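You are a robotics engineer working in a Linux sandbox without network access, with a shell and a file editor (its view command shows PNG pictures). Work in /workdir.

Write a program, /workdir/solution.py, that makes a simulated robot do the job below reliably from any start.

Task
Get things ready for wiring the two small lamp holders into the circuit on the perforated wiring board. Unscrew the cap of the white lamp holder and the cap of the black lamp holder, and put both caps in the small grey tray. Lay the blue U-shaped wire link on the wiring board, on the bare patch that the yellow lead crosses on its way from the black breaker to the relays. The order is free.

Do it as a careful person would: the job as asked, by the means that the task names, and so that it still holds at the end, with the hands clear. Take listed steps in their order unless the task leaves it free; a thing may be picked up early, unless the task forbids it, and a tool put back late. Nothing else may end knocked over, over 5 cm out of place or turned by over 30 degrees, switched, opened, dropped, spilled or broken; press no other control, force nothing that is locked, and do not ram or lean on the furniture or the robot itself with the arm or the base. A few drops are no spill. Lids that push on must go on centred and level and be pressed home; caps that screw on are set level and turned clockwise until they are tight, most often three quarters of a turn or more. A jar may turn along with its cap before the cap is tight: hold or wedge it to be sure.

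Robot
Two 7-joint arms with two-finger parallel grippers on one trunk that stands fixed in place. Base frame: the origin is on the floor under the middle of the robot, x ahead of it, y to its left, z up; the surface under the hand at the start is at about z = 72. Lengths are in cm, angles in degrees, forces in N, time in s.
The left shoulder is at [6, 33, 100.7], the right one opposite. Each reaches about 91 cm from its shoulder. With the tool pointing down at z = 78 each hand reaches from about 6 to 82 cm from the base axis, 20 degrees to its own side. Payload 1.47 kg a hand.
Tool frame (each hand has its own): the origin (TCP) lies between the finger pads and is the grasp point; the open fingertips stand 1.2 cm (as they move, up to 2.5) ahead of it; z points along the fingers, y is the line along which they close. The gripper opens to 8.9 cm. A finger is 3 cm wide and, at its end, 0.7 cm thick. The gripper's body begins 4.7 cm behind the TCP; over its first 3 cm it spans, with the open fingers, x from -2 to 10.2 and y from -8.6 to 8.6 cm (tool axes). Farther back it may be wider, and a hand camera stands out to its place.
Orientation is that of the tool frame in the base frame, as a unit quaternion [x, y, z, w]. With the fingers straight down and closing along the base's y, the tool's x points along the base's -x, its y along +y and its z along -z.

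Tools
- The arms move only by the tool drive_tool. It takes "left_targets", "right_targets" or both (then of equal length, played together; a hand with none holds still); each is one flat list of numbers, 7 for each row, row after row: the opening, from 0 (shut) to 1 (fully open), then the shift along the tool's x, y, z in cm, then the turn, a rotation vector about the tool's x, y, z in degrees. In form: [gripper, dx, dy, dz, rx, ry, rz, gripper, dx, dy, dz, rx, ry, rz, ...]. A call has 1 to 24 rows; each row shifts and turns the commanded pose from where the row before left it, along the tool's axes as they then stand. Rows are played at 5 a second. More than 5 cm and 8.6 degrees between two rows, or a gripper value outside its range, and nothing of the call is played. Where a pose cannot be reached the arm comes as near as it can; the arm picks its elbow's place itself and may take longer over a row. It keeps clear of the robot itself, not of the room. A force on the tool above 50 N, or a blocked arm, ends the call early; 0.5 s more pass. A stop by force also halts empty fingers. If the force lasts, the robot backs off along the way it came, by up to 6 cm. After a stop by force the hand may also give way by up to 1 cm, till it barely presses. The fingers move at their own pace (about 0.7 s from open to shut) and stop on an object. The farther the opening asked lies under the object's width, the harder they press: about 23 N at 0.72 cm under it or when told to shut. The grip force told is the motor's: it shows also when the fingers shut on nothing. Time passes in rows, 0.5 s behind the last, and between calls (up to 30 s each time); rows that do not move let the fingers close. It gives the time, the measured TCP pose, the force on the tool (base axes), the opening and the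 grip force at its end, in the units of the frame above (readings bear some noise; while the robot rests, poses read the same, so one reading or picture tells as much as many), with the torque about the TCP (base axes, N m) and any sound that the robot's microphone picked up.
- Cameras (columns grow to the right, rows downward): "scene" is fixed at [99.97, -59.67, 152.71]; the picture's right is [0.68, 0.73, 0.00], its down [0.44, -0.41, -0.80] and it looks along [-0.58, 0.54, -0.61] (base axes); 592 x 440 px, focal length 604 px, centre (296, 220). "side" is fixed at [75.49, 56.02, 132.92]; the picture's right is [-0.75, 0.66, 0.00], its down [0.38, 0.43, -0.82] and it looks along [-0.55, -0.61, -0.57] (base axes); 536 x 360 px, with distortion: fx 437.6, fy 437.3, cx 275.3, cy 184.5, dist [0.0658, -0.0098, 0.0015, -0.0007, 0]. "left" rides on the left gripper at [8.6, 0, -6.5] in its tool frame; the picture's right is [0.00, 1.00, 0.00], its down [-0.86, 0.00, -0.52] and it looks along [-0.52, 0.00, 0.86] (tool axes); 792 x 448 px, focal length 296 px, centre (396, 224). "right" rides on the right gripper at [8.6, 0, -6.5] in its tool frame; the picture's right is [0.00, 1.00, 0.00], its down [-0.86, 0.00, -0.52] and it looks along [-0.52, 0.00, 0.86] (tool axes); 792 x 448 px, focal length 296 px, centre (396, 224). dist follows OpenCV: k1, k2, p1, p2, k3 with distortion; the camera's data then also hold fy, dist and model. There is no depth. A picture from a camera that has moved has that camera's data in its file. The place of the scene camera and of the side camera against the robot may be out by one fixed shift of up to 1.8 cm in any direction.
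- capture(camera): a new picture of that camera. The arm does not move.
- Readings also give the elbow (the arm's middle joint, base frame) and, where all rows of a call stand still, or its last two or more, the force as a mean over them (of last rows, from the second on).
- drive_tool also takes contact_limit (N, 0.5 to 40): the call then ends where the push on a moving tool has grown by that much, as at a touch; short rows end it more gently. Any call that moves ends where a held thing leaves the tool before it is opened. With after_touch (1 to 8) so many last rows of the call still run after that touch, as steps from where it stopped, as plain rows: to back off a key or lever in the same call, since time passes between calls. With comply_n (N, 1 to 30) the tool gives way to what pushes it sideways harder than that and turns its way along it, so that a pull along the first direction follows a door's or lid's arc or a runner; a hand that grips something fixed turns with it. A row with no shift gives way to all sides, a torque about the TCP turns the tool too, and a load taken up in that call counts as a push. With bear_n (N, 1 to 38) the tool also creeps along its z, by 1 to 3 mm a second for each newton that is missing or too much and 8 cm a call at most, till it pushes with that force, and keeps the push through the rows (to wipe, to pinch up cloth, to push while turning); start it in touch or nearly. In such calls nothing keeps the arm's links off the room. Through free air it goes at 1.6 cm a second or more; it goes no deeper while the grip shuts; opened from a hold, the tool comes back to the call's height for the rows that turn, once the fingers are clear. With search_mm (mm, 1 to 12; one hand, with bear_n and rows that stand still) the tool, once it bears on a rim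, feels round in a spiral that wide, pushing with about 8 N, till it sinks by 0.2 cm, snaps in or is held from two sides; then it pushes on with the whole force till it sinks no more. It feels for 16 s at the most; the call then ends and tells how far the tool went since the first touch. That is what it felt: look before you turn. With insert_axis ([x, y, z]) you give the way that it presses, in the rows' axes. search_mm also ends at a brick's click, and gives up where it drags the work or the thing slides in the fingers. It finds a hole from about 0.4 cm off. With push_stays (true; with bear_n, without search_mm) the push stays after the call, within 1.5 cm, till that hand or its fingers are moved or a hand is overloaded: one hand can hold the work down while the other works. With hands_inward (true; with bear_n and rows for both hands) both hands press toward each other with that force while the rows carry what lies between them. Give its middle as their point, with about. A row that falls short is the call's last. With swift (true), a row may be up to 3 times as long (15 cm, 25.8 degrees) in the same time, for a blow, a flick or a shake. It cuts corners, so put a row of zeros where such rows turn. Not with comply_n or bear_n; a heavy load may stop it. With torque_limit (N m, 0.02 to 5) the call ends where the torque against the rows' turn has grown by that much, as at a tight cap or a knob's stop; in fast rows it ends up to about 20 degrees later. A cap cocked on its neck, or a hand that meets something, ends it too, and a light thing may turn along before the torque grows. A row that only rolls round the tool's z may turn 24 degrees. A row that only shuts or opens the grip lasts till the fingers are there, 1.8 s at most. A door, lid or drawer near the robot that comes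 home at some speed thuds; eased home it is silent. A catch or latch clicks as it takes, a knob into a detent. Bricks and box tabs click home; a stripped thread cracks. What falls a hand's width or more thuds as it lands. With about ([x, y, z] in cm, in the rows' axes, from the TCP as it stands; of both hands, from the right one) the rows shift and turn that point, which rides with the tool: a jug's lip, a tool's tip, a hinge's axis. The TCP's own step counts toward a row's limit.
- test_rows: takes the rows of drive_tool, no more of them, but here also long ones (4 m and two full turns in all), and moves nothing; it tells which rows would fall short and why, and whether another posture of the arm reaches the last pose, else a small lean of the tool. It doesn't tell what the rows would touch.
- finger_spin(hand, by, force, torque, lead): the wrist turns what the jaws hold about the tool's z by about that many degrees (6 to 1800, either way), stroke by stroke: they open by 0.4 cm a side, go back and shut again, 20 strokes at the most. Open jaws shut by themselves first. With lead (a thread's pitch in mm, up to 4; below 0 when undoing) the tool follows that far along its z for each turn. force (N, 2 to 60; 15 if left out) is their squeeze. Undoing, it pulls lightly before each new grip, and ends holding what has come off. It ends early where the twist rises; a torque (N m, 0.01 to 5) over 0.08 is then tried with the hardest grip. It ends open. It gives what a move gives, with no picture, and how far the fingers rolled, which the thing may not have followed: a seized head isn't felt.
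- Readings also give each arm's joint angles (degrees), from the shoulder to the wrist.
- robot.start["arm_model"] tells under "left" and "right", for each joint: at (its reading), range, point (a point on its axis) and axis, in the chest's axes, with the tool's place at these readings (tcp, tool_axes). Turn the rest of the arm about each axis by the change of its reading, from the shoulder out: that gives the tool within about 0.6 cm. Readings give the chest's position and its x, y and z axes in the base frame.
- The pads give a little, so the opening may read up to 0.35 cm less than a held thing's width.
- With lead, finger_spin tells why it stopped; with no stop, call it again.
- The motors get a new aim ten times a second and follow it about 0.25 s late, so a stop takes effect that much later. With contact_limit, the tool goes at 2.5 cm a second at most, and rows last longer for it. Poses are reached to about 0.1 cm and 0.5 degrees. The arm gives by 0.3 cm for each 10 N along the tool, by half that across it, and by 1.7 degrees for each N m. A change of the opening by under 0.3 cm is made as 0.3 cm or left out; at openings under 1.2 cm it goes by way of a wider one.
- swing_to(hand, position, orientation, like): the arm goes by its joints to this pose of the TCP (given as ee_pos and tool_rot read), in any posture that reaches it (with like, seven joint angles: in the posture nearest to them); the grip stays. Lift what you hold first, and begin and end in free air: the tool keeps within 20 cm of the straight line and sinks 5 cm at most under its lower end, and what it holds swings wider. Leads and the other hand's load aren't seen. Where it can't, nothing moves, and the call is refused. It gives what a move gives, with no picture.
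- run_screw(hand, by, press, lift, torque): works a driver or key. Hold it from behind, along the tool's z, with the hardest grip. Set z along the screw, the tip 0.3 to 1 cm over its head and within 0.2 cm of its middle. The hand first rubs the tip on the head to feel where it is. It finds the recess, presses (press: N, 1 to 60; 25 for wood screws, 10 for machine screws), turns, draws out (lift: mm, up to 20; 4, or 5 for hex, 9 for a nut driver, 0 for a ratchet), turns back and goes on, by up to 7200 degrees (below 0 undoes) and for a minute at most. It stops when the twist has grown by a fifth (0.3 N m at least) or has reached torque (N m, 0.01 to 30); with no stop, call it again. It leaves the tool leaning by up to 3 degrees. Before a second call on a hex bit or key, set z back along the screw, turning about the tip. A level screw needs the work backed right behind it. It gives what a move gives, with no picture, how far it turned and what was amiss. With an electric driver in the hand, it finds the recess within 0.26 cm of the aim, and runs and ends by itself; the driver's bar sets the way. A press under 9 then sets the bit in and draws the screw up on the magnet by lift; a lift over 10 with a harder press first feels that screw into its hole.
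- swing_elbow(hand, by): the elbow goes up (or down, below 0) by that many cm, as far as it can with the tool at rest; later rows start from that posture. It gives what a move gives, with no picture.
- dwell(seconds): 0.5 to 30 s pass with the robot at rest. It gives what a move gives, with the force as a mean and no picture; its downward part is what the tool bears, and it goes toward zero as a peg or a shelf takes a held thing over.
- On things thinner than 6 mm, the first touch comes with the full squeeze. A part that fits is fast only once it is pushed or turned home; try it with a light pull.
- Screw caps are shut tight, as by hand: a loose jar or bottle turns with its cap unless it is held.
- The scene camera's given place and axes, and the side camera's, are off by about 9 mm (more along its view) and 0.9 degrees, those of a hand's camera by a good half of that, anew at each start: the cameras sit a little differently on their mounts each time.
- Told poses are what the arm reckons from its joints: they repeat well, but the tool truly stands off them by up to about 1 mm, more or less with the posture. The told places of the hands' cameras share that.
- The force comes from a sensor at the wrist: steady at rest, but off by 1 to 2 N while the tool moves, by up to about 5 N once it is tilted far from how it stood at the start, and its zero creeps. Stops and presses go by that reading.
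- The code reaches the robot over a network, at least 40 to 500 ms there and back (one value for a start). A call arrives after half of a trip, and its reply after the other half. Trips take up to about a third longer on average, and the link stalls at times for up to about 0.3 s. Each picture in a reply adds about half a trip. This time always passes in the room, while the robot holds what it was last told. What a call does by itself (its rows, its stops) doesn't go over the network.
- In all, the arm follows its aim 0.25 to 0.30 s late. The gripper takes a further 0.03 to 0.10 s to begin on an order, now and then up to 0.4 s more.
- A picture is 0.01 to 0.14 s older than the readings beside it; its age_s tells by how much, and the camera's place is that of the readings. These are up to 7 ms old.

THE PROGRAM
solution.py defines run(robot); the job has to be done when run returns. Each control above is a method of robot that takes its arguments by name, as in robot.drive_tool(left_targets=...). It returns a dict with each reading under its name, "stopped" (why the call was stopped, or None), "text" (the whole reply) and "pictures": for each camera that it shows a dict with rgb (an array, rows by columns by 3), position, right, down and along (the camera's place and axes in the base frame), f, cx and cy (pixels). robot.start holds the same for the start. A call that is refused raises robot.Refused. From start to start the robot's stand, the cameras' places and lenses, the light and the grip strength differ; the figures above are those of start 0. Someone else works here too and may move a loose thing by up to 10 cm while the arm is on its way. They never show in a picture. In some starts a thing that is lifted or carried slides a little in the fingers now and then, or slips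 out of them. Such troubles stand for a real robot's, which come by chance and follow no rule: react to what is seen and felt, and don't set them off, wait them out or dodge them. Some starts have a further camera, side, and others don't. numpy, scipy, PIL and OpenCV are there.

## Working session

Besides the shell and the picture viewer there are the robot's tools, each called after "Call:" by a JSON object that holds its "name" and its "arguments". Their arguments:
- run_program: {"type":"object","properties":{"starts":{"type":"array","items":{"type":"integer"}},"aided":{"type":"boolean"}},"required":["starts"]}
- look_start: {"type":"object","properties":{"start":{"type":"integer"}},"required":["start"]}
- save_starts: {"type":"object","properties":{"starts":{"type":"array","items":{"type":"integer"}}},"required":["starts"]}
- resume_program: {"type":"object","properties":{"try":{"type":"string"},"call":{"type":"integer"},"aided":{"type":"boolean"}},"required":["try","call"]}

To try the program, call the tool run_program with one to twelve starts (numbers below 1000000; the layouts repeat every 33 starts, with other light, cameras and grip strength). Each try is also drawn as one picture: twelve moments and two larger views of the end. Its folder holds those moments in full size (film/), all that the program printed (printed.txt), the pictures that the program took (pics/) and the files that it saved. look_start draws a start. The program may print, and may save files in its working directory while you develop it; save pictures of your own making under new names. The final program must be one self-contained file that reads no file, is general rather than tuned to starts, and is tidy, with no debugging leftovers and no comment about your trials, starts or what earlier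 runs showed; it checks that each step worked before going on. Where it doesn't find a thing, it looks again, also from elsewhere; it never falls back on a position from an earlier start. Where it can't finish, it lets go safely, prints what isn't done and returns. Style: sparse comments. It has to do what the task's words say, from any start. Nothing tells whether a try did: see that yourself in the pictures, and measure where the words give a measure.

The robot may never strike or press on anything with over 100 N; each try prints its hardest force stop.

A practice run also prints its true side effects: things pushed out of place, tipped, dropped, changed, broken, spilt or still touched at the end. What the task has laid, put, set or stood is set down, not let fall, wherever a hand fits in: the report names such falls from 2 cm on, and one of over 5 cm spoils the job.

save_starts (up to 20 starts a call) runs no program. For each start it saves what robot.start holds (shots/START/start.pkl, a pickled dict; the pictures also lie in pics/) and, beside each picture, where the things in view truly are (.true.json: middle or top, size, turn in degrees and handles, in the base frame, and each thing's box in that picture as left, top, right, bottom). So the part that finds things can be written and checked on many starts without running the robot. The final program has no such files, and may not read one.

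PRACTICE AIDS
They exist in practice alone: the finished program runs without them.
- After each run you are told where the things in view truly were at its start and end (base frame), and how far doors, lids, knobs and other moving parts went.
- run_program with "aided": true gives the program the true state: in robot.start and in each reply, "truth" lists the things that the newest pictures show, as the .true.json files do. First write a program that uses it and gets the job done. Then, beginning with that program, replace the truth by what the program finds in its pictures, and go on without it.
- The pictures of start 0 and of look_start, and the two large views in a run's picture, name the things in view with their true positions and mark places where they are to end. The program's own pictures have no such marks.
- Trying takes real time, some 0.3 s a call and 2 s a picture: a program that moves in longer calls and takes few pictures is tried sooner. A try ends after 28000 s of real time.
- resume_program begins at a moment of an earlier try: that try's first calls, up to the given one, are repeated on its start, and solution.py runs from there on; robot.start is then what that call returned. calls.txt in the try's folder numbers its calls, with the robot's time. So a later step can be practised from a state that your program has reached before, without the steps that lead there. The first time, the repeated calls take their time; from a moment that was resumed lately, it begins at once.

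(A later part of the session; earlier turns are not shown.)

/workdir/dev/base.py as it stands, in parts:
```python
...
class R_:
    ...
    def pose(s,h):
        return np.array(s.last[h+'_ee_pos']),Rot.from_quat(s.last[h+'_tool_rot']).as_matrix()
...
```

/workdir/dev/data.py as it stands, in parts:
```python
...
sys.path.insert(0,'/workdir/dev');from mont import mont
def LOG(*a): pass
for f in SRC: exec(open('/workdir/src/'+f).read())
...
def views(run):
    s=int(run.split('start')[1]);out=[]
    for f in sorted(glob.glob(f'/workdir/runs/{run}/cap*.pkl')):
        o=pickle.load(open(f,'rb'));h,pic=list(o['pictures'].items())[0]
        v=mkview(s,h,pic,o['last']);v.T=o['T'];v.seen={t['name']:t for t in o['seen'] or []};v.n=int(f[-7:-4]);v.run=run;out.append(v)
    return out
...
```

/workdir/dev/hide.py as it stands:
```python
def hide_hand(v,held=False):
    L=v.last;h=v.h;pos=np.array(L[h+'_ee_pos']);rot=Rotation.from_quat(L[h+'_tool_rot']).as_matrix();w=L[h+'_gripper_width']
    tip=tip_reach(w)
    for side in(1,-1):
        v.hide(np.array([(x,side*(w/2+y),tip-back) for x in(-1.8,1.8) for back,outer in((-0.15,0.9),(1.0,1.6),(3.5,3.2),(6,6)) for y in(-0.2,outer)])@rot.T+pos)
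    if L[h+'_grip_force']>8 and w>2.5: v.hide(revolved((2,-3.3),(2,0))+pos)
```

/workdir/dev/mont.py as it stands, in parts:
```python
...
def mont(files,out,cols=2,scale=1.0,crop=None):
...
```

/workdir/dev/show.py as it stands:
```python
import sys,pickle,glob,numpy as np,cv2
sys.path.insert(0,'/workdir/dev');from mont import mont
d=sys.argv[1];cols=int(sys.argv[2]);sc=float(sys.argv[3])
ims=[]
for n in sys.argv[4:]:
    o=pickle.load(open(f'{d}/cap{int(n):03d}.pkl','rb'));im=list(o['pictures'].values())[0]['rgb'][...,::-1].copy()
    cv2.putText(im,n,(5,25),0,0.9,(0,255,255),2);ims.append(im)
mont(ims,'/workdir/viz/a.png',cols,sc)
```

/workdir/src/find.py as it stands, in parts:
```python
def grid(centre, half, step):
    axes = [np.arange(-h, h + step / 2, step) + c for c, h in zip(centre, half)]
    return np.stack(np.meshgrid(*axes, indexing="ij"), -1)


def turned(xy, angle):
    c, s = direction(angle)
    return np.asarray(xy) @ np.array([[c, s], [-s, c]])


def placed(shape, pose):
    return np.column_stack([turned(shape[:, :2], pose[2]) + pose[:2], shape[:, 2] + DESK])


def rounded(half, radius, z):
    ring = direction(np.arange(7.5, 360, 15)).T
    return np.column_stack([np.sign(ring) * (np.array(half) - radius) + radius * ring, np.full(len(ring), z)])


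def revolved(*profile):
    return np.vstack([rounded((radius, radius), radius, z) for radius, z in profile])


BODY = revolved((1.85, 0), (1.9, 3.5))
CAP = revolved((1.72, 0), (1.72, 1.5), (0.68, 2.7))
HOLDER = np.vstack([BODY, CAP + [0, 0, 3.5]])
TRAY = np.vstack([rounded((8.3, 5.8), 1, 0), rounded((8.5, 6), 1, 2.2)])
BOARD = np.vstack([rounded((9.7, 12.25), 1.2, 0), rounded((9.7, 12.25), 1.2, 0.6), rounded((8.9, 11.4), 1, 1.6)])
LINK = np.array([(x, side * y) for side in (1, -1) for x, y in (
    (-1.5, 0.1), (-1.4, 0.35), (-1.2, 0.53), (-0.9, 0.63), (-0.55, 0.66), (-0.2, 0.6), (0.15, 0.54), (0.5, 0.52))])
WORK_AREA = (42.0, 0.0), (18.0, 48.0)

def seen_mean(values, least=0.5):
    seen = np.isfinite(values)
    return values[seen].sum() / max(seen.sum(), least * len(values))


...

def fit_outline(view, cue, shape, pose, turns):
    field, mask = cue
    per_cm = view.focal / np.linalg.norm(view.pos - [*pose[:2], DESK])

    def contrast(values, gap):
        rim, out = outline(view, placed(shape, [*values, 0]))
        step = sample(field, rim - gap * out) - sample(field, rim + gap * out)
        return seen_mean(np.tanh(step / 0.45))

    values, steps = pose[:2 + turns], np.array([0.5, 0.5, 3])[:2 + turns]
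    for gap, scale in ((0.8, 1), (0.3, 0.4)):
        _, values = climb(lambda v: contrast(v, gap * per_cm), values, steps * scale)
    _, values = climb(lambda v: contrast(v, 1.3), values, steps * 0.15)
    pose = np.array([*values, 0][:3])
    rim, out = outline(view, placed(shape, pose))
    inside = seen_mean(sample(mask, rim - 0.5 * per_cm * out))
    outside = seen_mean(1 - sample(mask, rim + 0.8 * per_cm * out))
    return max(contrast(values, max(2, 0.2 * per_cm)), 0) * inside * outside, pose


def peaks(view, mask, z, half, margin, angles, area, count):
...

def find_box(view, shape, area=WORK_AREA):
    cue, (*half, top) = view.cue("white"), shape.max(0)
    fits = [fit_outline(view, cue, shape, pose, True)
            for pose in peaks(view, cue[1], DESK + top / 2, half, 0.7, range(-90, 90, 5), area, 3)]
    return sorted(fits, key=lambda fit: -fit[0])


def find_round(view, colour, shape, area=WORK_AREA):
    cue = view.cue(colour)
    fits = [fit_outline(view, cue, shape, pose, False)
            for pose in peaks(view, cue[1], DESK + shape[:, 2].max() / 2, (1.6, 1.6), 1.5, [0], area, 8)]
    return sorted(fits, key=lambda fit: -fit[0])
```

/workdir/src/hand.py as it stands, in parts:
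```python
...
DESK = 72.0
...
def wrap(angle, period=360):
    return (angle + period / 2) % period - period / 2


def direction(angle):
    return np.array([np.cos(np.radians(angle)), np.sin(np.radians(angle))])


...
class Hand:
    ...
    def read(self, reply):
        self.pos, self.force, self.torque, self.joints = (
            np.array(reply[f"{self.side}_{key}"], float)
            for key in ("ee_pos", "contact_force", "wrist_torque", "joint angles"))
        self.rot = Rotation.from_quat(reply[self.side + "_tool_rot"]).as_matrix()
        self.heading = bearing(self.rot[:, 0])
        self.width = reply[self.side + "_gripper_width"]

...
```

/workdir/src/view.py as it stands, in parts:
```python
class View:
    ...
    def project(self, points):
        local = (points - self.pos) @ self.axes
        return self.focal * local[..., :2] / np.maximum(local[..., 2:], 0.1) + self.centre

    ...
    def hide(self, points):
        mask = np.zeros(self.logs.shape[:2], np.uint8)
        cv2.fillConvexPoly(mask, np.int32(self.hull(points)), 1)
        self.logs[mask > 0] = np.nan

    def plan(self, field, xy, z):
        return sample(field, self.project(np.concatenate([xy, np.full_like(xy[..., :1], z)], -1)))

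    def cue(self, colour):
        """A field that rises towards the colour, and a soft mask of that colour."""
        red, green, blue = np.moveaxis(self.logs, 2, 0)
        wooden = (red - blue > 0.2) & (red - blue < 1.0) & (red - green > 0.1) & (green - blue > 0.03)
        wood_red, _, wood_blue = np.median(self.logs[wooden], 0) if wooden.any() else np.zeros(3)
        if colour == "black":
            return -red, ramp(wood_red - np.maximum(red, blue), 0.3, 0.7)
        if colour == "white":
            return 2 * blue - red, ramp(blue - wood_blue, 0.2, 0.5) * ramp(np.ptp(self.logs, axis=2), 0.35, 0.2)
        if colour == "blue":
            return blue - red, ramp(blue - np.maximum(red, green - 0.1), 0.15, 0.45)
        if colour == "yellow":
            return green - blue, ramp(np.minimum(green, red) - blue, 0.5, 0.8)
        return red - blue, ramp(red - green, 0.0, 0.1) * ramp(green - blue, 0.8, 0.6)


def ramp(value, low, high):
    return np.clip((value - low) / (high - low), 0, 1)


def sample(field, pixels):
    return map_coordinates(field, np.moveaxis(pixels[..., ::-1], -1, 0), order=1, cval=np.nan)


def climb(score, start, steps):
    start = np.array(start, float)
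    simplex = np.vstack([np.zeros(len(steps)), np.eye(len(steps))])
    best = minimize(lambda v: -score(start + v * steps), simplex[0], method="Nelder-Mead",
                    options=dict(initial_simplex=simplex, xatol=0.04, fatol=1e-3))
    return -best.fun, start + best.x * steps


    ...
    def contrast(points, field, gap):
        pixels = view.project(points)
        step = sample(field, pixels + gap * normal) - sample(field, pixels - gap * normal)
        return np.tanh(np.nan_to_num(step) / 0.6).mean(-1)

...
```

View /workdir/viz/a.png

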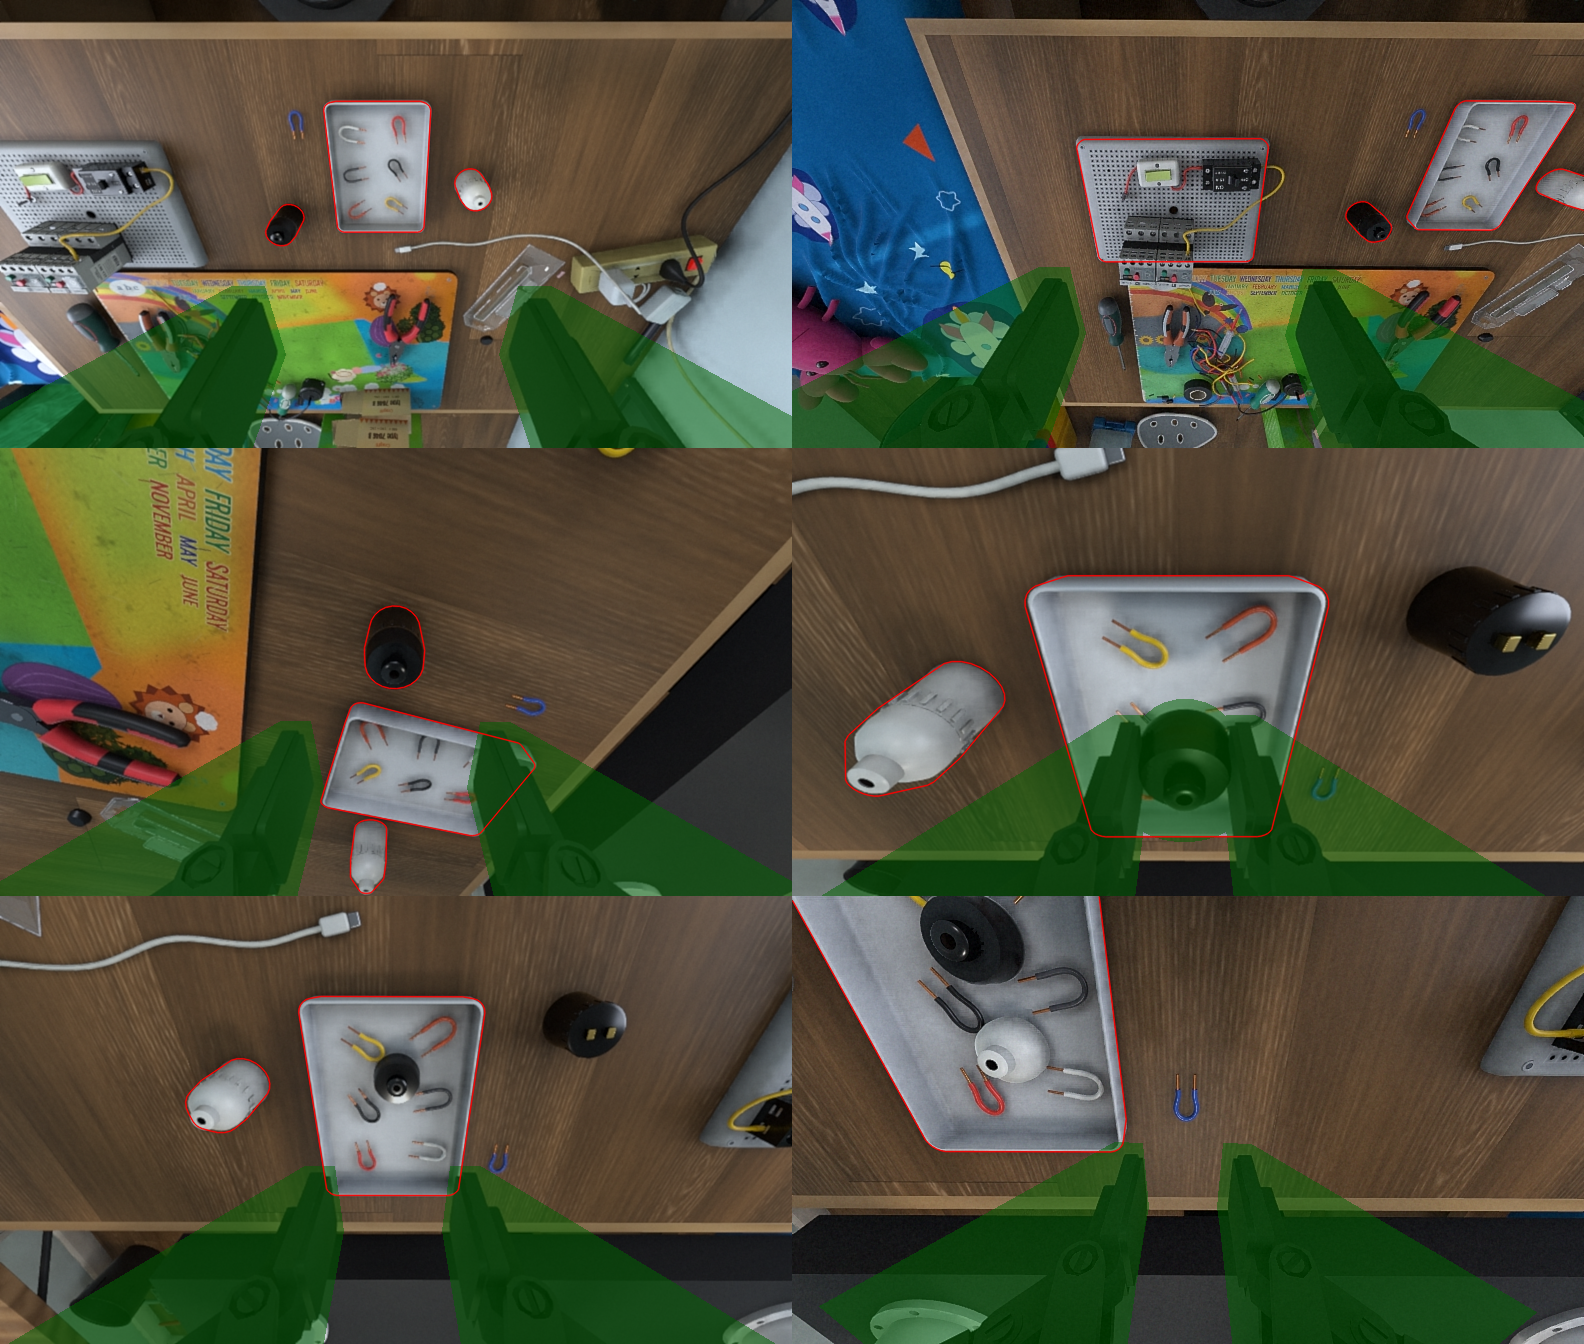

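```bash
cd /workdir; sed -i 's/(3.5,3.2),(6,6)/(3.3,2.3),(4.8,2.9)/' dev/hide.py; cat >> src/find.py <<'E'


def find_link(view, floor):
    mask = view.cue("blue")[1]
    xy = grid(*WORK_AREA, 0.12)
    _, _, stats, middles = cv2.connectedComponentsWithStats(np.uint8(view.plan(mask, xy, DESK) > 0.4))
    around = np.vstack([LINK * [1, 0] + [0.6, 0], (LINK + [0.6, 0]) * 1.9 - [0.6, 0]])
    fits = []
    for (*_, width, height, area), middle in zip(stats, middles):
        if not (25 < area < 400 and 10 < max(width, height) < 45):
            continue
        seen = xy[0, 0] + 0.12 * middle[::-1]
        z = DESK
        for _ in range(2):
            spot = seen + (view.pos[:2] - seen) * (z - DESK) / (view.pos[2] - DESK)
            z = floor(spot) + 0.15
        spot = seen + (view.pos[:2] - seen) * (z - DESK) / (view.pos[2] - DESK)

        def score(pose):
            on, off = (view.plan(mask, turned(points, pose[2]) + pose[:2], z) for points in (LINK, around))
            return seen_mean(on, 0.8) - seen_mean(off)

        start = max(([*spot + 0.6 * direction(angle), angle] for angle in range(0, 360, 15)), key=score)
        fits.append(climb(score, start, np.array([0.15, 0.15, 8])))
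    return sorted(fits, key=lambda fit: -fit[0])
E
cat > dev/v3.py <<'E'
SRC=['hand.py','view.py','find.py'];exec(open('/workdir/dev/data.py').read());exec(open('/workdir/dev/hide.py').read())
ims=[]
for r in ['009_start0']+[f'010_start{s}' for s in range(1,9)]:
    V=views(r)
    for v in (V[15],V[16]):
        c=v.T['white holder cap']['centre'];u=v.project(np.array(c));per=v.focal/np.linalg.norm(v.pos-c)
        im=cv2.getRectSubPix(v.bgr,(int(per*11),int(per*11)),tuple(u));ims.append(cv2.resize(im,(250,250),interpolation=cv2.INTER_CUBIC))
mont(ims,'viz/a.png',6,1)
E
python dev/v3.py
cat > dev/v4.py <<'E'
SRC=['hand.py','view.py','find.py'];exec(open('/workdir/dev/data.py').read());exec(open('/workdir/dev/hide.py').read())
from collections import defaultdict
res=defaultdict(list)
def judge(key,v,fits,c,yaw=None,per=360):
    good=[f for f in fits if np.linalg.norm(f[1][:2]-c[:2])<1.2];bad=[f for f in fits if np.linalg.norm(f[1][:2]-c[:2])>=1.2]
    g=good[0] if good else (0,np.full(3,np.nan))
    res[key].append([g[0],bad[0][0] if bad else 0,*(g[1][:2]-c[:2]),0 if yaw is None else wrap(g[1][2]-yaw,per)])
for r in ['009_start0']+[f'010_start{s}' for s in range(1,9)]:
    V=views(r)
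    for v in V: hide_hand(v)
    B=V[0].T['black lamp holder']['centre'][1]
    floor=lambda xy:73.6 if abs(xy[0]-44)<9.7 and abs(xy[1]-B+27)<12.2 else 72.4 if abs(xy[0]-38)<8.5 and abs(xy[1]-B-13)<6 else 72
    C=lambda v,n:np.array(v.T[n]['centre'])
    for i in(0,1,7,14,16): judge(f'tray{i}',V[i],find_box(V[i],TRAY),np.array([38,B+13]),0,180)
    for i in(1,20,len(V)-2,len(V)-1): judge(f'board{i if i<21 else i-len(V)}',V[i],find_box(V[i],BOARD),np.array([44,B-27]),0,180)
    for i in(0,1,2): judge(f'black{i}',V[i],find_round(V[i],'black',HOLDER),C(V[i],'black lamp holder'))
    for i in(0,1,9): judge(f'white{i}',V[i],find_round(V[i],'white',HOLDER),C(V[i],'white lamp holder'))
    for i in(6,7,8,16): judge(f'blackbody{i}',V[i],find_round(V[i],'black',BODY),C(V[i],'black lamp holder'))
    for i in(13,14,15,16): judge(f'whitebody{i}',V[i],find_round(V[i],'white',BODY),C(V[i],'white lamp holder'))
    for i in(8,15,16): judge(f'blackcap{i}',V[i],find_round(V[i],'black',CAP+[0,0,0.4]),C(V[i],'black holder cap'))
    for i in(0,1,17,18,len(V)-2,len(V)-1): judge(f'link{i if i<21 else i-len(V)}',V[i],find_link(V[i],floor),C(V[i],'blue wire link'),V[i].T['blue wire link']['yaw'])
for k,a in res.items():
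    a=np.array(a);print(f'{k:12s} score',np.sort(a[:,0])[[0,1,4,-1]],'false',np.sort(a[:,1])[-2:],'err mean',np.nanmean(a[:,2:],0),'max',np.nanmax(abs(a[:,2:]),0))
E
python dev/v4.py
```

```text
tray0        score [0.83 0.9  0.95 0.96] false [0.34 0.37] err mean [ 0.01  0.   -0.11] max [0.36 0.31 0.69]
tray1        score [0.96 0.97 0.99 1.  ] false [0.35 0.35] err mean [-0.02 -0.27 -0.15] max [0.27 0.47 0.57]
tray7        score [0.87 0.99 1.   1.  ] false [0.24 0.26] err mean [ 0.09 -0.01  0.  ] max [0.28 0.21 0.47]
tray14       score [0.   0.54 0.79 0.88] false [0.51 0.58] err mean [-0.4  0.   0.1] max [1.04 0.19 0.95]
tray16       score [0.82 0.86 0.94 0.95] false [0.34 0.38] err mean [ 0.08 -0.03 -0.1 ] max [0.34 0.32 0.67]
board1       score [0.58 0.6  0.63 0.65] false [0.35 0.38] err mean [ 0.24 -0.01  0.66] max [0.61 0.2  1.33]
board20      score [0. 0. 0. 0.] false [0.08 0.08] err mean [nan nan nan] max [nan nan nan]
board-2      score [0.41 0.42 0.54 0.67] false [0.29 0.31] err mean [-0.07  0.13 -0.12] max [0.29 0.27 1.16]
board-1      score [0.48 0.59 0.63 0.66] false [0.36 0.39] err mean [ 0.3  -0.03  0.26] max [0.8  0.21 1.13]
black0       score [0.76 0.76 0.8  0.88] false [0.16 0.25] err mean [0.03 0.05 0.  ] max [0.3  0.53 0.  ]
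black1       score [0.85 0.86 0.87 0.89] false [0.28 0.29] err mean [ 0.01 -0.13  0.  ] max [0.24 0.25 0.  ]
black2       score [0.83 0.83 0.86 0.88] false [0.19 0.23] err mean [-0.02  0.05  0.  ] max [0.39 0.23 0.  ]
white0       score [0.96 0.96 0.98 0.99] false [0.44 0.53] err mean [-0.12 -0.07  0.  ] max [0.43 0.36 0.  ]
white1       score [0.   0.96 0.97 0.99] false [0.28 0.28] err mean [-0.09 -0.47  0.  ] max [0.32 0.77 0.  ]
white9       score [0.99 0.99 1.   1.  ] false [0.21 0.22] err mean [ 0.13 -0.06  0.  ] max [0.32 0.27 0.  ]
blackbody6   score [0.53 0.56 0.73 0.8 ] false [0.25 0.28] err mean [0.08 0.29 0.  ] max [0.4  0.48 0.  ]
blackbody7   score [0.31 0.32 0.33 0.51] false [0.19 0.21] err mean [0.   0.22 0.  ] max [0.41 0.56 0.  ]
blackbody8   score [0.44 0.47 0.49 0.55] false [0.38 0.41] err mean [0.01 0.22 0.  ] max [0.51 0.34 0.  ]
blackbody16  score [0.   0.39 0.48 0.75] false [0.26 0.46] err mean [-0.37  0.42  0.  ] max [0.68 0.8  0.  ]
whitebody13  score [0.98 0.99 0.99 1.  ] false [0.22 0.23] err mean [ 0.12 -0.12  0.  ] max [0.32 0.31 0.  ]
whitebody14  score [0.79 0.79 0.92 0.94] false [0.25 0.27] err mean [ 0.02 -0.31  0.  ] max [0.31 0.5  0.  ]
whitebody15  score [0.99 1.   1.   1.  ] false [0.17 0.18] err mean [-0.01 -0.27  0.  ] max [0.43 0.48 0.  ]
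whitebody16  score [0.79 0.8  0.98 1.  ] false [0.67 0.68] err mean [-0.1  -0.06  0.  ] max [0.42 0.32 0.  ]
blackcap8    score [0.38 0.5  0.53 0.59] false [0.52 0.54] err mean [0.05 0.03 0.  ] max [0.52 0.23 0.  ]
blackcap15   score [0.82 0.83 0.93 0.94] false [0.43 0.53] err mean [0.   0.02 0.  ] max [0.44 0.25 0.  ]
blackcap16   score [0.57 0.62 0.63 0.93] false [0.66 0.71] err mean [0.04 0.02 0.  ] max [0.33 0.27 0.  ]
link0        score [0.94 0.95 0.98 1.  ] false [0.32 0.34] err mean [0.03 0.07 0.6 ] max [0.33 0.3  1.56]
link1        score [0.99 0.99 1.   1.  ] false [0.41 0.48] err mean [ 0.02 -0.11  1.18] max [0.26 0.2  5.04]
link17       score [1. 1. 1. 1.] false [0. 0.] err mean [0.06 0.01 0.23] max [0.21 0.18 1.33]
link18       score [1. 1. 1. 1.] false [0. 0.] err mean [0.08 0.04 1.51] max [0.21 0.18 5.  ]
link-2       score [1. 1. 1. 1.] false [0.47 0.7 ] err mean [ 0.   -0.02 -0.02] max [0.14 0.18 4.39]
link-1       score [0.33 0.6  0.83 0.99] false [0.41 0.46] err mean [ -0.03  -0.17 -10.44] max [  0.34   0.95 121.62]/workdir/dev/v4.py:23: RuntimeWarning: Mean of empty slice
  a=np.array(a);print(f'{k:12s} score',np.sort(a[:,0])[[0,1,4,-1]],'false',np.sort(a[:,1])[-2:],'err mean',np.nanmean(a[:,2:],0),'max',np.nanmax(abs(a[:,2:]),0))
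/workdir/dev/v4.py:23: RuntimeWarning: All-NaN slice encountered
  a=np.array(a);print(f'{k:12s} score',np.sort(a[:,0])[[0,1,4,-1]],'false',np.sort(a[:,1])[-2:],'err mean',np.nanmean(a[:,2:],0),'max',np.nanmax(abs(a[:,2:]),0))
```

View /workdir/viz/a.png

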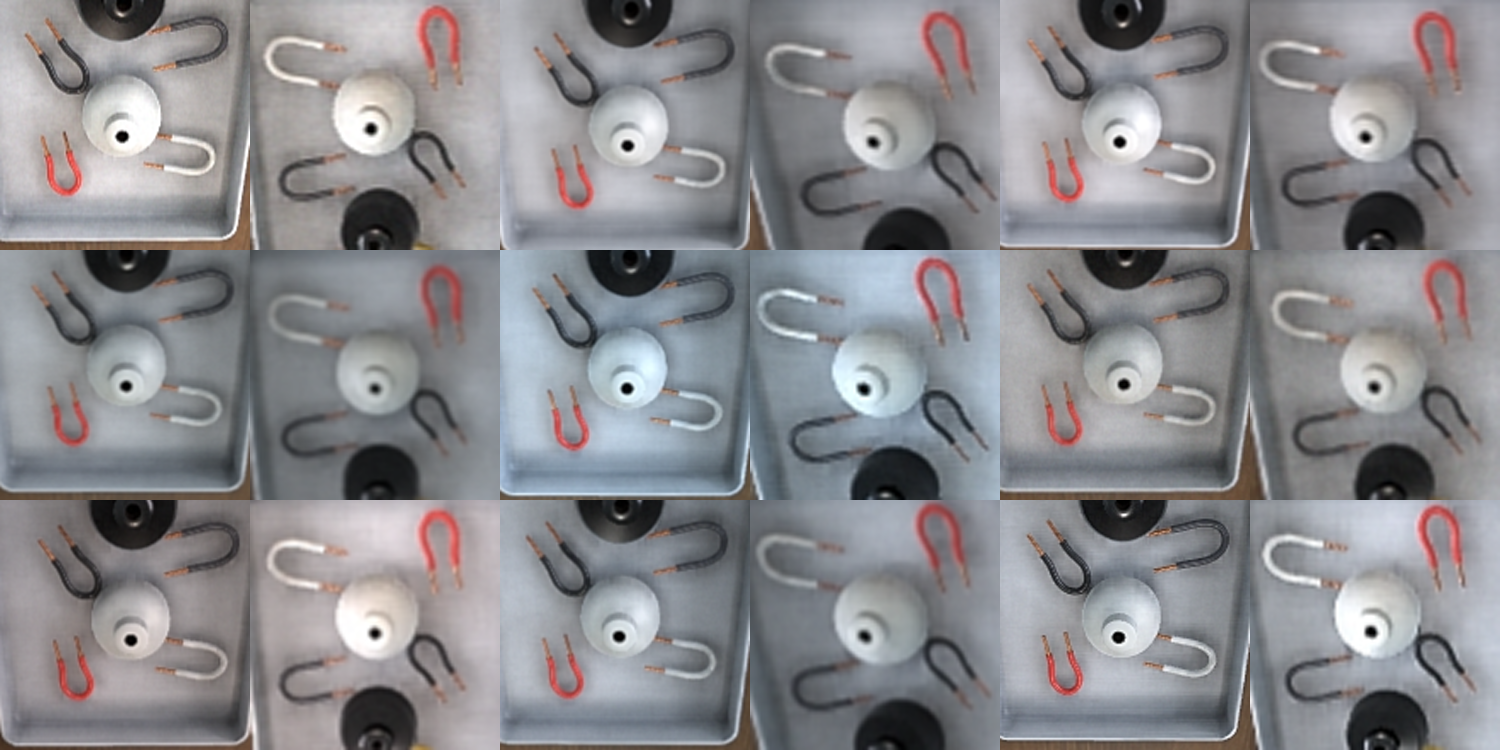

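```bash
cd /workdir; python - <<'E'
s=open('src/view.py').read()
a=s.index("    def cue(");b=s.index("def ramp(")
s=s[:a]+'''    def cue(self, colour):
        """A field that rises towards the colour, and a soft mask of that colour."""
        red, green, blue = np.moveaxis(self.logs, 2, 0)
        if colour == "blue":
            return blue - red, ramp(blue - np.maximum(red, green - 0.1), 0.15, 0.45)
        if colour == "yellow":
            return green - blue, ramp(np.minimum(green, red) - blue, 0.4, 0.7) * ramp(red - green, 0.4, 0.25)
        wooden = (red - blue > 0.2) & (red - blue < 1.0) & (red - green > 0.1) & (green - blue > 0.03)
        wood_red, _, wood_blue = np.median(self.logs[wooden], 0) if wooden.any() else np.zeros(3)
        if colour == "black":
            return 1.2 * blue - 2.2 * red, ramp(wood_red - np.maximum(red, blue), 0.3, 0.7)
        return 2 * blue - red, ramp(blue - wood_blue, 0.2, 0.5) * ramp(np.ptp(self.logs, axis=2), 0.35, 0.2)


'''+s[b:]
open('src/view.py','w').write(s)
s=open('src/find.py').read()
s=s.replace('''    inside = seen_mean(sample(mask, rim - 0.5 * per_cm * out))
    outside = seen_mean(1 - sample(mask, rim + 0.8 * per_cm * out))
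    return max(contrast(values, max(2, 0.2 * per_cm)), 0) * inside * outside, pose
''','''    inside = seen_mean(sample(mask, rim - 0.5 * per_cm * out), 0.1)
    outside = seen_mean(1 - sample(mask, rim + 0.8 * per_cm * out), 0.1)
    return max(contrast(values, max(2, 0.2 * per_cm)), 0) * ramp(inside, 0.1, 0.65) * outside, pose
''').replace("def fit_outline(view, cue, shape, pose, turns):","def fit_outline(view, cue, shape, pose, turns, least=0.6):").replace("return seen_mean(np.tanh(step / 0.45))","return seen_mean(np.tanh(step / 0.45), least)")
a=s.index("def find_box(");b=s.index("def find_link(")
s=s[:a]+'''def find_box(view, shape):
    cue, (*half, top) = view.cue("white"), shape.max(0)
    return [fit_outline(view, cue, shape, pose, True)
            for pose in peaks(view, cue[1], DESK + top / 2, half, 0.7, range(-90, 90, 5), WORK_AREA, 3)]


def find_board(view):
    """Board outlines, turned so that the yellow lead runs where it belongs."""
    yellow = view.cue("yellow")[1]
    nearby = np.pad(grid((0, 0), (1.2, 1.2), 0.1).reshape(-1, 2), ((0, 0), (0, 1)))
    fits = []
    for score, pose in find_box(view, BOARD):
        for turn in (0, 180):
            pixels = view.project(placed(LEAD, pose + [0, 0, turn])[:, None] + nearby)
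            share = np.nan_to_num(sample(yellow, pixels)).mean(1)
            fits.append((score * np.mean(ramp(share, 0.01, 0.05) * ramp(share, 0.6, 0.4)), pose + [0, 0, turn]))
    return fits


def find_round(view, cue, shape, area=WORK_AREA):
    height = DESK + (shape[:, 2].min() + shape[:, 2].max()) / 2
    return [fit_outline(view, cue, shape, pose, False)
            for pose in peaks(view, cue[1], height, (1.6, 1.6), 1.5, [0], area, 8)]


def find_cap_in_tray(view, colour, tray):
    cue = view.cue(colour)
    if colour == "white":
        light = 2 * view.logs[..., 0] - view.logs[..., 2]
        floor = view.plan(light, turned(grid((0, 0), (7.5, 5), 0.25), tray[2]) + tray[:2], DESK + TRAY_FLOOR)
        cue = 4 * light, ramp(light - np.nanmedian(floor), 0, 0.15) * cue[1]
    fits = find_round(view, cue, CAP + [0, 0, TRAY_FLOOR], (tray[:2], (7, 7)))
    return [fit for fit in fits if within(fit[1], tray, (7.5, 5))]


'''+s[b:]
s=s.replace("    return sorted(fits, key=lambda fit: -fit[0])\n","    return fits\n")
s=s.replace("WORK_AREA = (42","LEAD = np.array([(-6.6, 12.6, 2.6), (-5.2, 13.9, 2.8), (-3.3, 12.3, 3.2), (-2.3, 10.5, 3.6), (-1.3, 8.7, 4.0),\n                 (0.4, 6.5, 5.2), (0.3, 4.0, 6.4), (0.2, 1.5, 7.6)])\nTRAY_FLOOR = 0.4\nWORK_AREA = (42")
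s=s.replace("def rounded(",'''def within(point, pose, half):
    return bool(np.all(np.abs(turned(point[:2] - pose[:2], -pose[2])) < half))


def rounded(''')
open('src/find.py','w').write(s)
s=open('dev/v4.py').read()
s=s.replace("find_round(V[i],'black',CAP+[0,0,0.4])","find_cap_in_tray(V[i],'black',np.array([38,B+13,0]))").replace("find_round(V[i],'black',","find_round(V[i],V[i].cue('black'),").replace("find_round(V[i],'white',","find_round(V[i],V[i].cue('white'),")
s=s.replace("find_box(V[i],BOARD),np.array([44,B-27]),0,180)","find_board(V[i]),np.array([44,B-27]),0,360)")
s=s.replace("    good=[","    fits=sorted(fits,key=lambda f:-f[0])\n    good=[").replace("c[:2])>=1.2]","c[:2])>=1.2 or (yaw is not None and abs(wrap(f[1][2]-yaw,per))>90)]")
s=s.replace("    for i in(0,1,17,18","""    for i in(15,16,17): judge(f'whitecap{i}',V[i],find_cap_in_tray(V[i],'white',np.array([38,B+13,0])),C(V[i],'white holder cap'))
    for i in(0,8): judge(f'nowhitecap{i}',V[i],find_cap_in_tray(V[i],'white',np.array([38,B+13,0])),np.zeros(3))
    for i in(0,): judge(f'noblackcap{i}',V[i],find_cap_in_tray(V[i],'black',np.array([38,B+13,0])),np.zeros(3))
    for i in(19,20): judge(f'boardlocal{i}',V[i],[fit_outline(V[i],V[i].cue('white'),BOARD,np.array([44.3,B-27,0.5]),True,0.15)],np.array([44,B-27]),0)
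    for i in(0,1,17,18""")
s="import warnings;warnings.simplefilter('ignore')\n"+s
open('dev/v4.py','w').write(s)
E
python dev/v4.py; python dev/show.py runs/010_start2 2 1 130 132
```

```text
tray0        score [0.98 0.99 0.99 1.  ] false [0.48 0.48] err mean [ 0.01  0.   -0.11] max [0.36 0.31 0.69]
tray1        score [0.99 1.   1.   1.  ] false [0.5 0.5] err mean [-0.02 -0.27 -0.15] max [0.27 0.47 0.57]
tray7        score [1. 1. 1. 1.] false [0.34 0.38] err mean [ 0.09 -0.01  0.05] max [0.28 0.21 0.48]
tray14       score [0.   0.58 0.76 0.81] false [0.65 0.69] err mean [-0.44  0.    0.11] max [1.04 0.19 0.95]
tray16       score [0.98 0.99 0.99 1.  ] false [0.48 0.5 ] err mean [ 0.08 -0.03 -0.1 ] max [0.34 0.32 0.67]
board1       score [0.36 0.41 0.42 0.51] false [0.2  0.22] err mean [ 0.24 -0.01  0.66] max [0.61 0.2  1.33]
board20      score [0. 0. 0. 0.] false [0.02 0.03] err mean [nan nan nan] max [nan nan nan]
board-2      score [0.22 0.42 0.49 0.81] false [0.2  0.22] err mean [-0.07  0.13 -0.12] max [0.29 0.27 1.16]
board-1      score [0.34 0.37 0.42 0.53] false [0.21 0.23] err mean [ 0.3  -0.03  0.26] max [0.8  0.21 1.13]
black0       score [0.85 0.87 0.88 0.94] false [0.27 0.51] err mean [ 0.09 -0.04  0.  ] max [0.39 0.51 0.  ]
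black1       score [0.89 0.9  0.9  0.93] false [0.43 0.45] err mean [ 0.06 -0.05  0.  ] max [0.26 0.21 0.  ]
black2       score [0.85 0.86 0.88 0.89] false [0.25 0.25] err mean [-0.02  0.07  0.  ] max [0.4  0.26 0.  ]
white0       score [0.99 0.99 0.99 1.  ] false [0.55 0.58] err mean [-0.12 -0.07  0.  ] max [0.43 0.36 0.  ]
white1       score [0.   0.96 0.99 0.99] false [0.33 0.39] err mean [-0.09 -0.49  0.  ] max [0.32 0.77 0.  ]
white9       score [0.99 1.   1.   1.  ] false [0.22 0.23] err mean [ 0.13 -0.06  0.  ] max [0.32 0.27 0.  ]
blackbody6   score [0.72 0.72 0.75 0.8 ] false [0.36 0.37] err mean [0.05 0.37 0.  ] max [0.4  0.54 0.  ]
blackbody7   score [0.   0.3  0.5  0.62] false [0.28 0.3 ] err mean [0.11 0.47 0.  ] max [0.46 1.07 0.  ]
blackbody8   score [0.55 0.59 0.64 0.68] false [0.39 0.39] err mean [0.06 0.2  0.  ] max [0.27 0.36 0.  ]
blackbody16  score [0.72 0.76 0.79 0.91] false [0.37 0.41] err mean [-0.12  0.1   0.  ] max [0.51 0.43 0.  ]
whitebody13  score [0.98 0.99 0.99 1.  ] false [0.24 0.24] err mean [ 0.12 -0.12  0.  ] max [0.32 0.31 0.  ]
whitebody14  score [0.79 0.81 0.93 0.96] false [0.24 0.28] err mean [ 0.02 -0.31  0.  ] max [0.31 0.5  0.  ]
whitebody15  score [0.99 1.   1.   1.  ] false [0.22 0.22] err mean [-0.01 -0.27  0.  ] max [0.43 0.48 0.  ]
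whitebody16  score [0.99 0.99 0.99 1.  ] false [0.67 0.68] err mean [-0.1  -0.06  0.  ] max [0.42 0.32 0.  ]
blackcap8    score [0.5  0.58 0.7  0.74] false [0.   0.06] err mean [0.1  0.01 0.  ] max [0.46 0.28 0.  ]
blackcap15   score [0.91 0.91 0.93 0.95] false [0.11 0.12] err mean [-0.01  0.01  0.  ] max [0.45 0.24 0.  ]
blackcap16   score [0.81 0.82 0.89 0.99] false [0.21 0.24] err mean [0.03 0.01 0.  ] max [0.32 0.27 0.  ]
whitecap15   score [0.   0.   0.27 0.45] false [0.31 0.33] err mean [-0.15 -0.03  0.  ] max [0.79 0.27 0.  ]
whitecap16   score [0.65 0.66 0.7  0.75] false [0.41 0.42] err mean [ 0.29 -0.18  0.  ] max [0.83 0.63 0.  ]
whitecap17   score [0.   0.   0.42 0.51] false [0.32 0.33] err mean [ 0.03 -0.04  0.  ] max [0.12 0.35 0.  ]
nowhitecap0  score [0. 0. 0. 0.] false [0.3 0.3] err mean [nan nan  0.] max [nan nan  0.]
nowhitecap8  score [0. 0. 0. 0.] false [0.37 0.37] err mean [nan nan  0.] max [nan nan  0.]
noblackcap0  score [0. 0. 0. 0.] false [0. 0.] err mean [nan nan  0.] max [nan nan  0.]
boardlocal19 score [0. 0. 0. 0.] false [0. 0.] err mean [0.26 0.08 0.34] max [0.44 0.33 0.91]
boardlocal20 score [0.15 0.17 0.24 0.45] false [0. 0.] err mean [0.14 0.3  0.91] max [0.8  0.39 1.87]
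link0        score [0.94 0.95 0.98 1.  ] false [0.32 0.34] err mean [0.03 0.07 0.6 ] max [0.33 0.3  1.56]
link1        score [0.99 0.99 1.   1.  ] false [0.41 0.48] err mean [ 0.02 -0.11  1.18] max [0.26 0.2  5.04]
link17       score [1. 1. 1. 1.] false [0. 0.] err mean [0.06 0.01 0.23] max [0.21 0.18 1.33]
link18       score [1. 1. 1. 1.] false [0. 0.] err mean [0.08 0.04 1.51] max [0.21 0.18 5.  ]
link-2       score [1. 1. 1. 1.] false [0.47 0.7 ] err mean [ 0.   -0.02 -0.02] max [0.14 0.18 4.39]
link-1       score [0.33 0.6  0.83 0.99] false [0.41 0.46] err mean [ -0.03  -0.17 -10.44] max [  0.34   0.95 121.62]
```

View /workdir/viz/a.png

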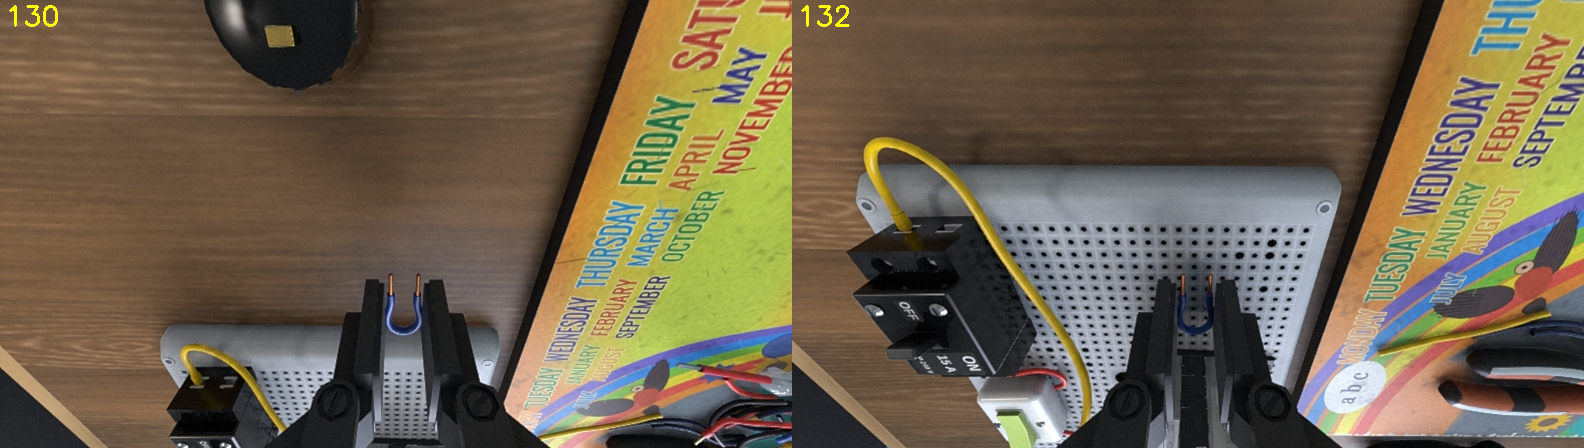

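```bash
cd /workdir; python - <<'E'
s=open('src/find.py').read()
a=s.index("def find_cap_in_tray(");b=s.index("def find_link(")
s=s[:a]+'''def find_cap_in_tray(view, colour, tray):
    if colour == "black":
        fits = find_round(view, view.cue(colour), CAP + [0, 0, TRAY_FLOOR], (tray[:2], (7, 7)))
        return [fit for fit in fits if within(fit[1], tray, (7.5, 5))]
    # white on grey shows best by the dark hole in its top
    spots = turned(grid((0, 0), (7.2, 4.7), 0.08).reshape(-1, 2), tray[2]) + tray[:2]
    light, top = view.logs.mean(2), DESK + TRAY_FLOOR + CAP[:, 2].max()
    around = view.plan(light, spots[:, None] + revolved((0.55, 0), (1.0, 0))[::2, :2], top).min(1)
    depth = np.nan_to_num(around - view.plan(light, spots, top))
    return [(ramp(depth.max(), 0, 0.6), np.array([*spots[depth.argmax()], 0]))]


'''+s[b:]
s=s.replace("fits.append((score * np.mean(ramp(share, 0.01, 0.05) * ramp(share, 0.6, 0.4)), pose + [0, 0, turn]))","""if DBG and score>0.5: print(round(score,2),turn,share)
            if np.mean((share > 0.015) & (share < 0.4)) >= 0.5:
                fits.append((score, pose + [0, 0, turn]))""")
open('src/find.py','w').write(s)
E
sed -i 's/^def LOG(\*a): pass/def LOG(*a): pass\nDBG=False/' dev/data.py
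python dev/v4.py | grep -E "board|cap"; cat > dev/v5.py <<'E'
SRC=['hand.py','view.py','find.py'];exec(open('/workdir/dev/data.py').read());exec(open('/workdir/dev/hide.py').read())
DBG=True
ims=[]
for s in(1,4,7):
    V=views(f'010_start{s}')
    for i in(1,-2):
        v=V[i];hide_hand(v);print(s,i);find_board(v)
        m=np.nan_to_num(v.cue('white')[1]);y=np.nan_to_num(v.cue('yellow')[1])
        if s!=4: ims+=[v.bgr,np.uint8(np.dstack([m,np.maximum(m,y),np.maximum(m,y)])*255)]
mont(ims,'viz/a.png',2,0.8)
E
python dev/v5.py
```

```text
board1       score [0.63 0.65 0.66 0.71] false [0.32 0.35] err mean [ 0.24 -0.01  0.66] max [0.61 0.2  1.33]
board20      score [0. 0. 0. 0.] false [0.   0.04] err mean [nan nan nan] max [nan nan nan]
board-2      score [0.   0.62 0.76 0.93] false [0.4  0.44] err mean [-0.09  0.13 -0.18] max [0.29 0.27 1.16]
board-1      score [0.5  0.64 0.66 0.73] false [0.23 0.35] err mean [ 0.3  -0.03  0.26] max [0.8  0.21 1.13]
blackcap8    score [0.5  0.58 0.7  0.74] false [0.   0.06] err mean [0.1  0.01 0.  ] max [0.46 0.28 0.  ]
blackcap15   score [0.91 0.91 0.93 0.95] false [0.11 0.12] err mean [-0.01  0.01  0.  ] max [0.45 0.24 0.  ]
blackcap16   score [0.81 0.82 0.89 0.99] false [0.21 0.24] err mean [0.03 0.01 0.  ] max [0.32 0.27 0.  ]
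whitecap15   score [1. 1. 1. 1.] false [0. 0.] err mean [0.   0.04 0.  ] max [0.32 0.26 0.  ]
whitecap16   score [1. 1. 1. 1.] false [0. 0.] err mean [0.04 0.06 0.  ] max [0.32 0.34 0.  ]
whitecap17   score [1. 1. 1. 1.] false [0. 0.] err mean [-0.06 -0.14  0.  ] max [0.18 0.38 0.  ]
nowhitecap0  score [0. 0. 0. 0.] false [0.6  0.64] err mean [nan nan  0.] max [nan nan  0.]
nowhitecap8  score [0. 0. 0. 0.] false [1. 1.] err mean [nan nan  0.] max [nan nan  0.]
noblackcap0  score [0. 0. 0. 0.] false [0. 0.] err mean [nan nan  0.] max [nan nan  0.]
boardlocal19 score [0. 0. 0. 0.] false [0. 0.] err mean [0.26 0.08 0.34] max [0.44 0.33 0.91]
boardlocal20 score [0.15 0.17 0.24 0.45] false [0. 0.] err mean [0.14 0.3  0.91] max [0.8  0.39 1.87]
1 1
0.66 0 [0.23 0.29 0.14 0.   0.01 0.02 0.06 0.13]
0.66 180 [0. 0. 0. 0. 0. 0. 0. 0.]
0.54 0 [0.   0.   0.   0.   0.   0.   0.01 0.  ]
0.54 180 [0. 0. 0. 0. 0. 0. 0. 0.]
1 -2
0.77 0 [0.18 0.25 0.12 0.09 0.07 0.03 0.   0.  ]
0.77 180 [0. 0. 0. 0. 0. 0. 0. 0.]
4 1
0.63 0 [0.18 0.3  0.18 0.   0.01 0.02 0.07 0.08]
0.63 180 [0. 0. 0. 0. 0. 0. 0. 0.]
4 -2
0.77 0 [0.17 0.26 0.13 0.08 0.07 0.   0.   0.  ]
0.77 180 [0. 0. 0. 0. 0. 0. 0. 0.]
7 1
0.66 0 [0.24 0.32 0.21 0.   0.   0.   0.06 0.08]
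0.66 180 [0. 0. 0. 0. 0. 0. 0. 0.]
7 -2
0.82 0 [0.15 0.26 0.12 0.08 0.06 0.01 0.   0.  ]
0.82 180 [0. 0. 0. 0. 0. 0. 0. 0.]
```

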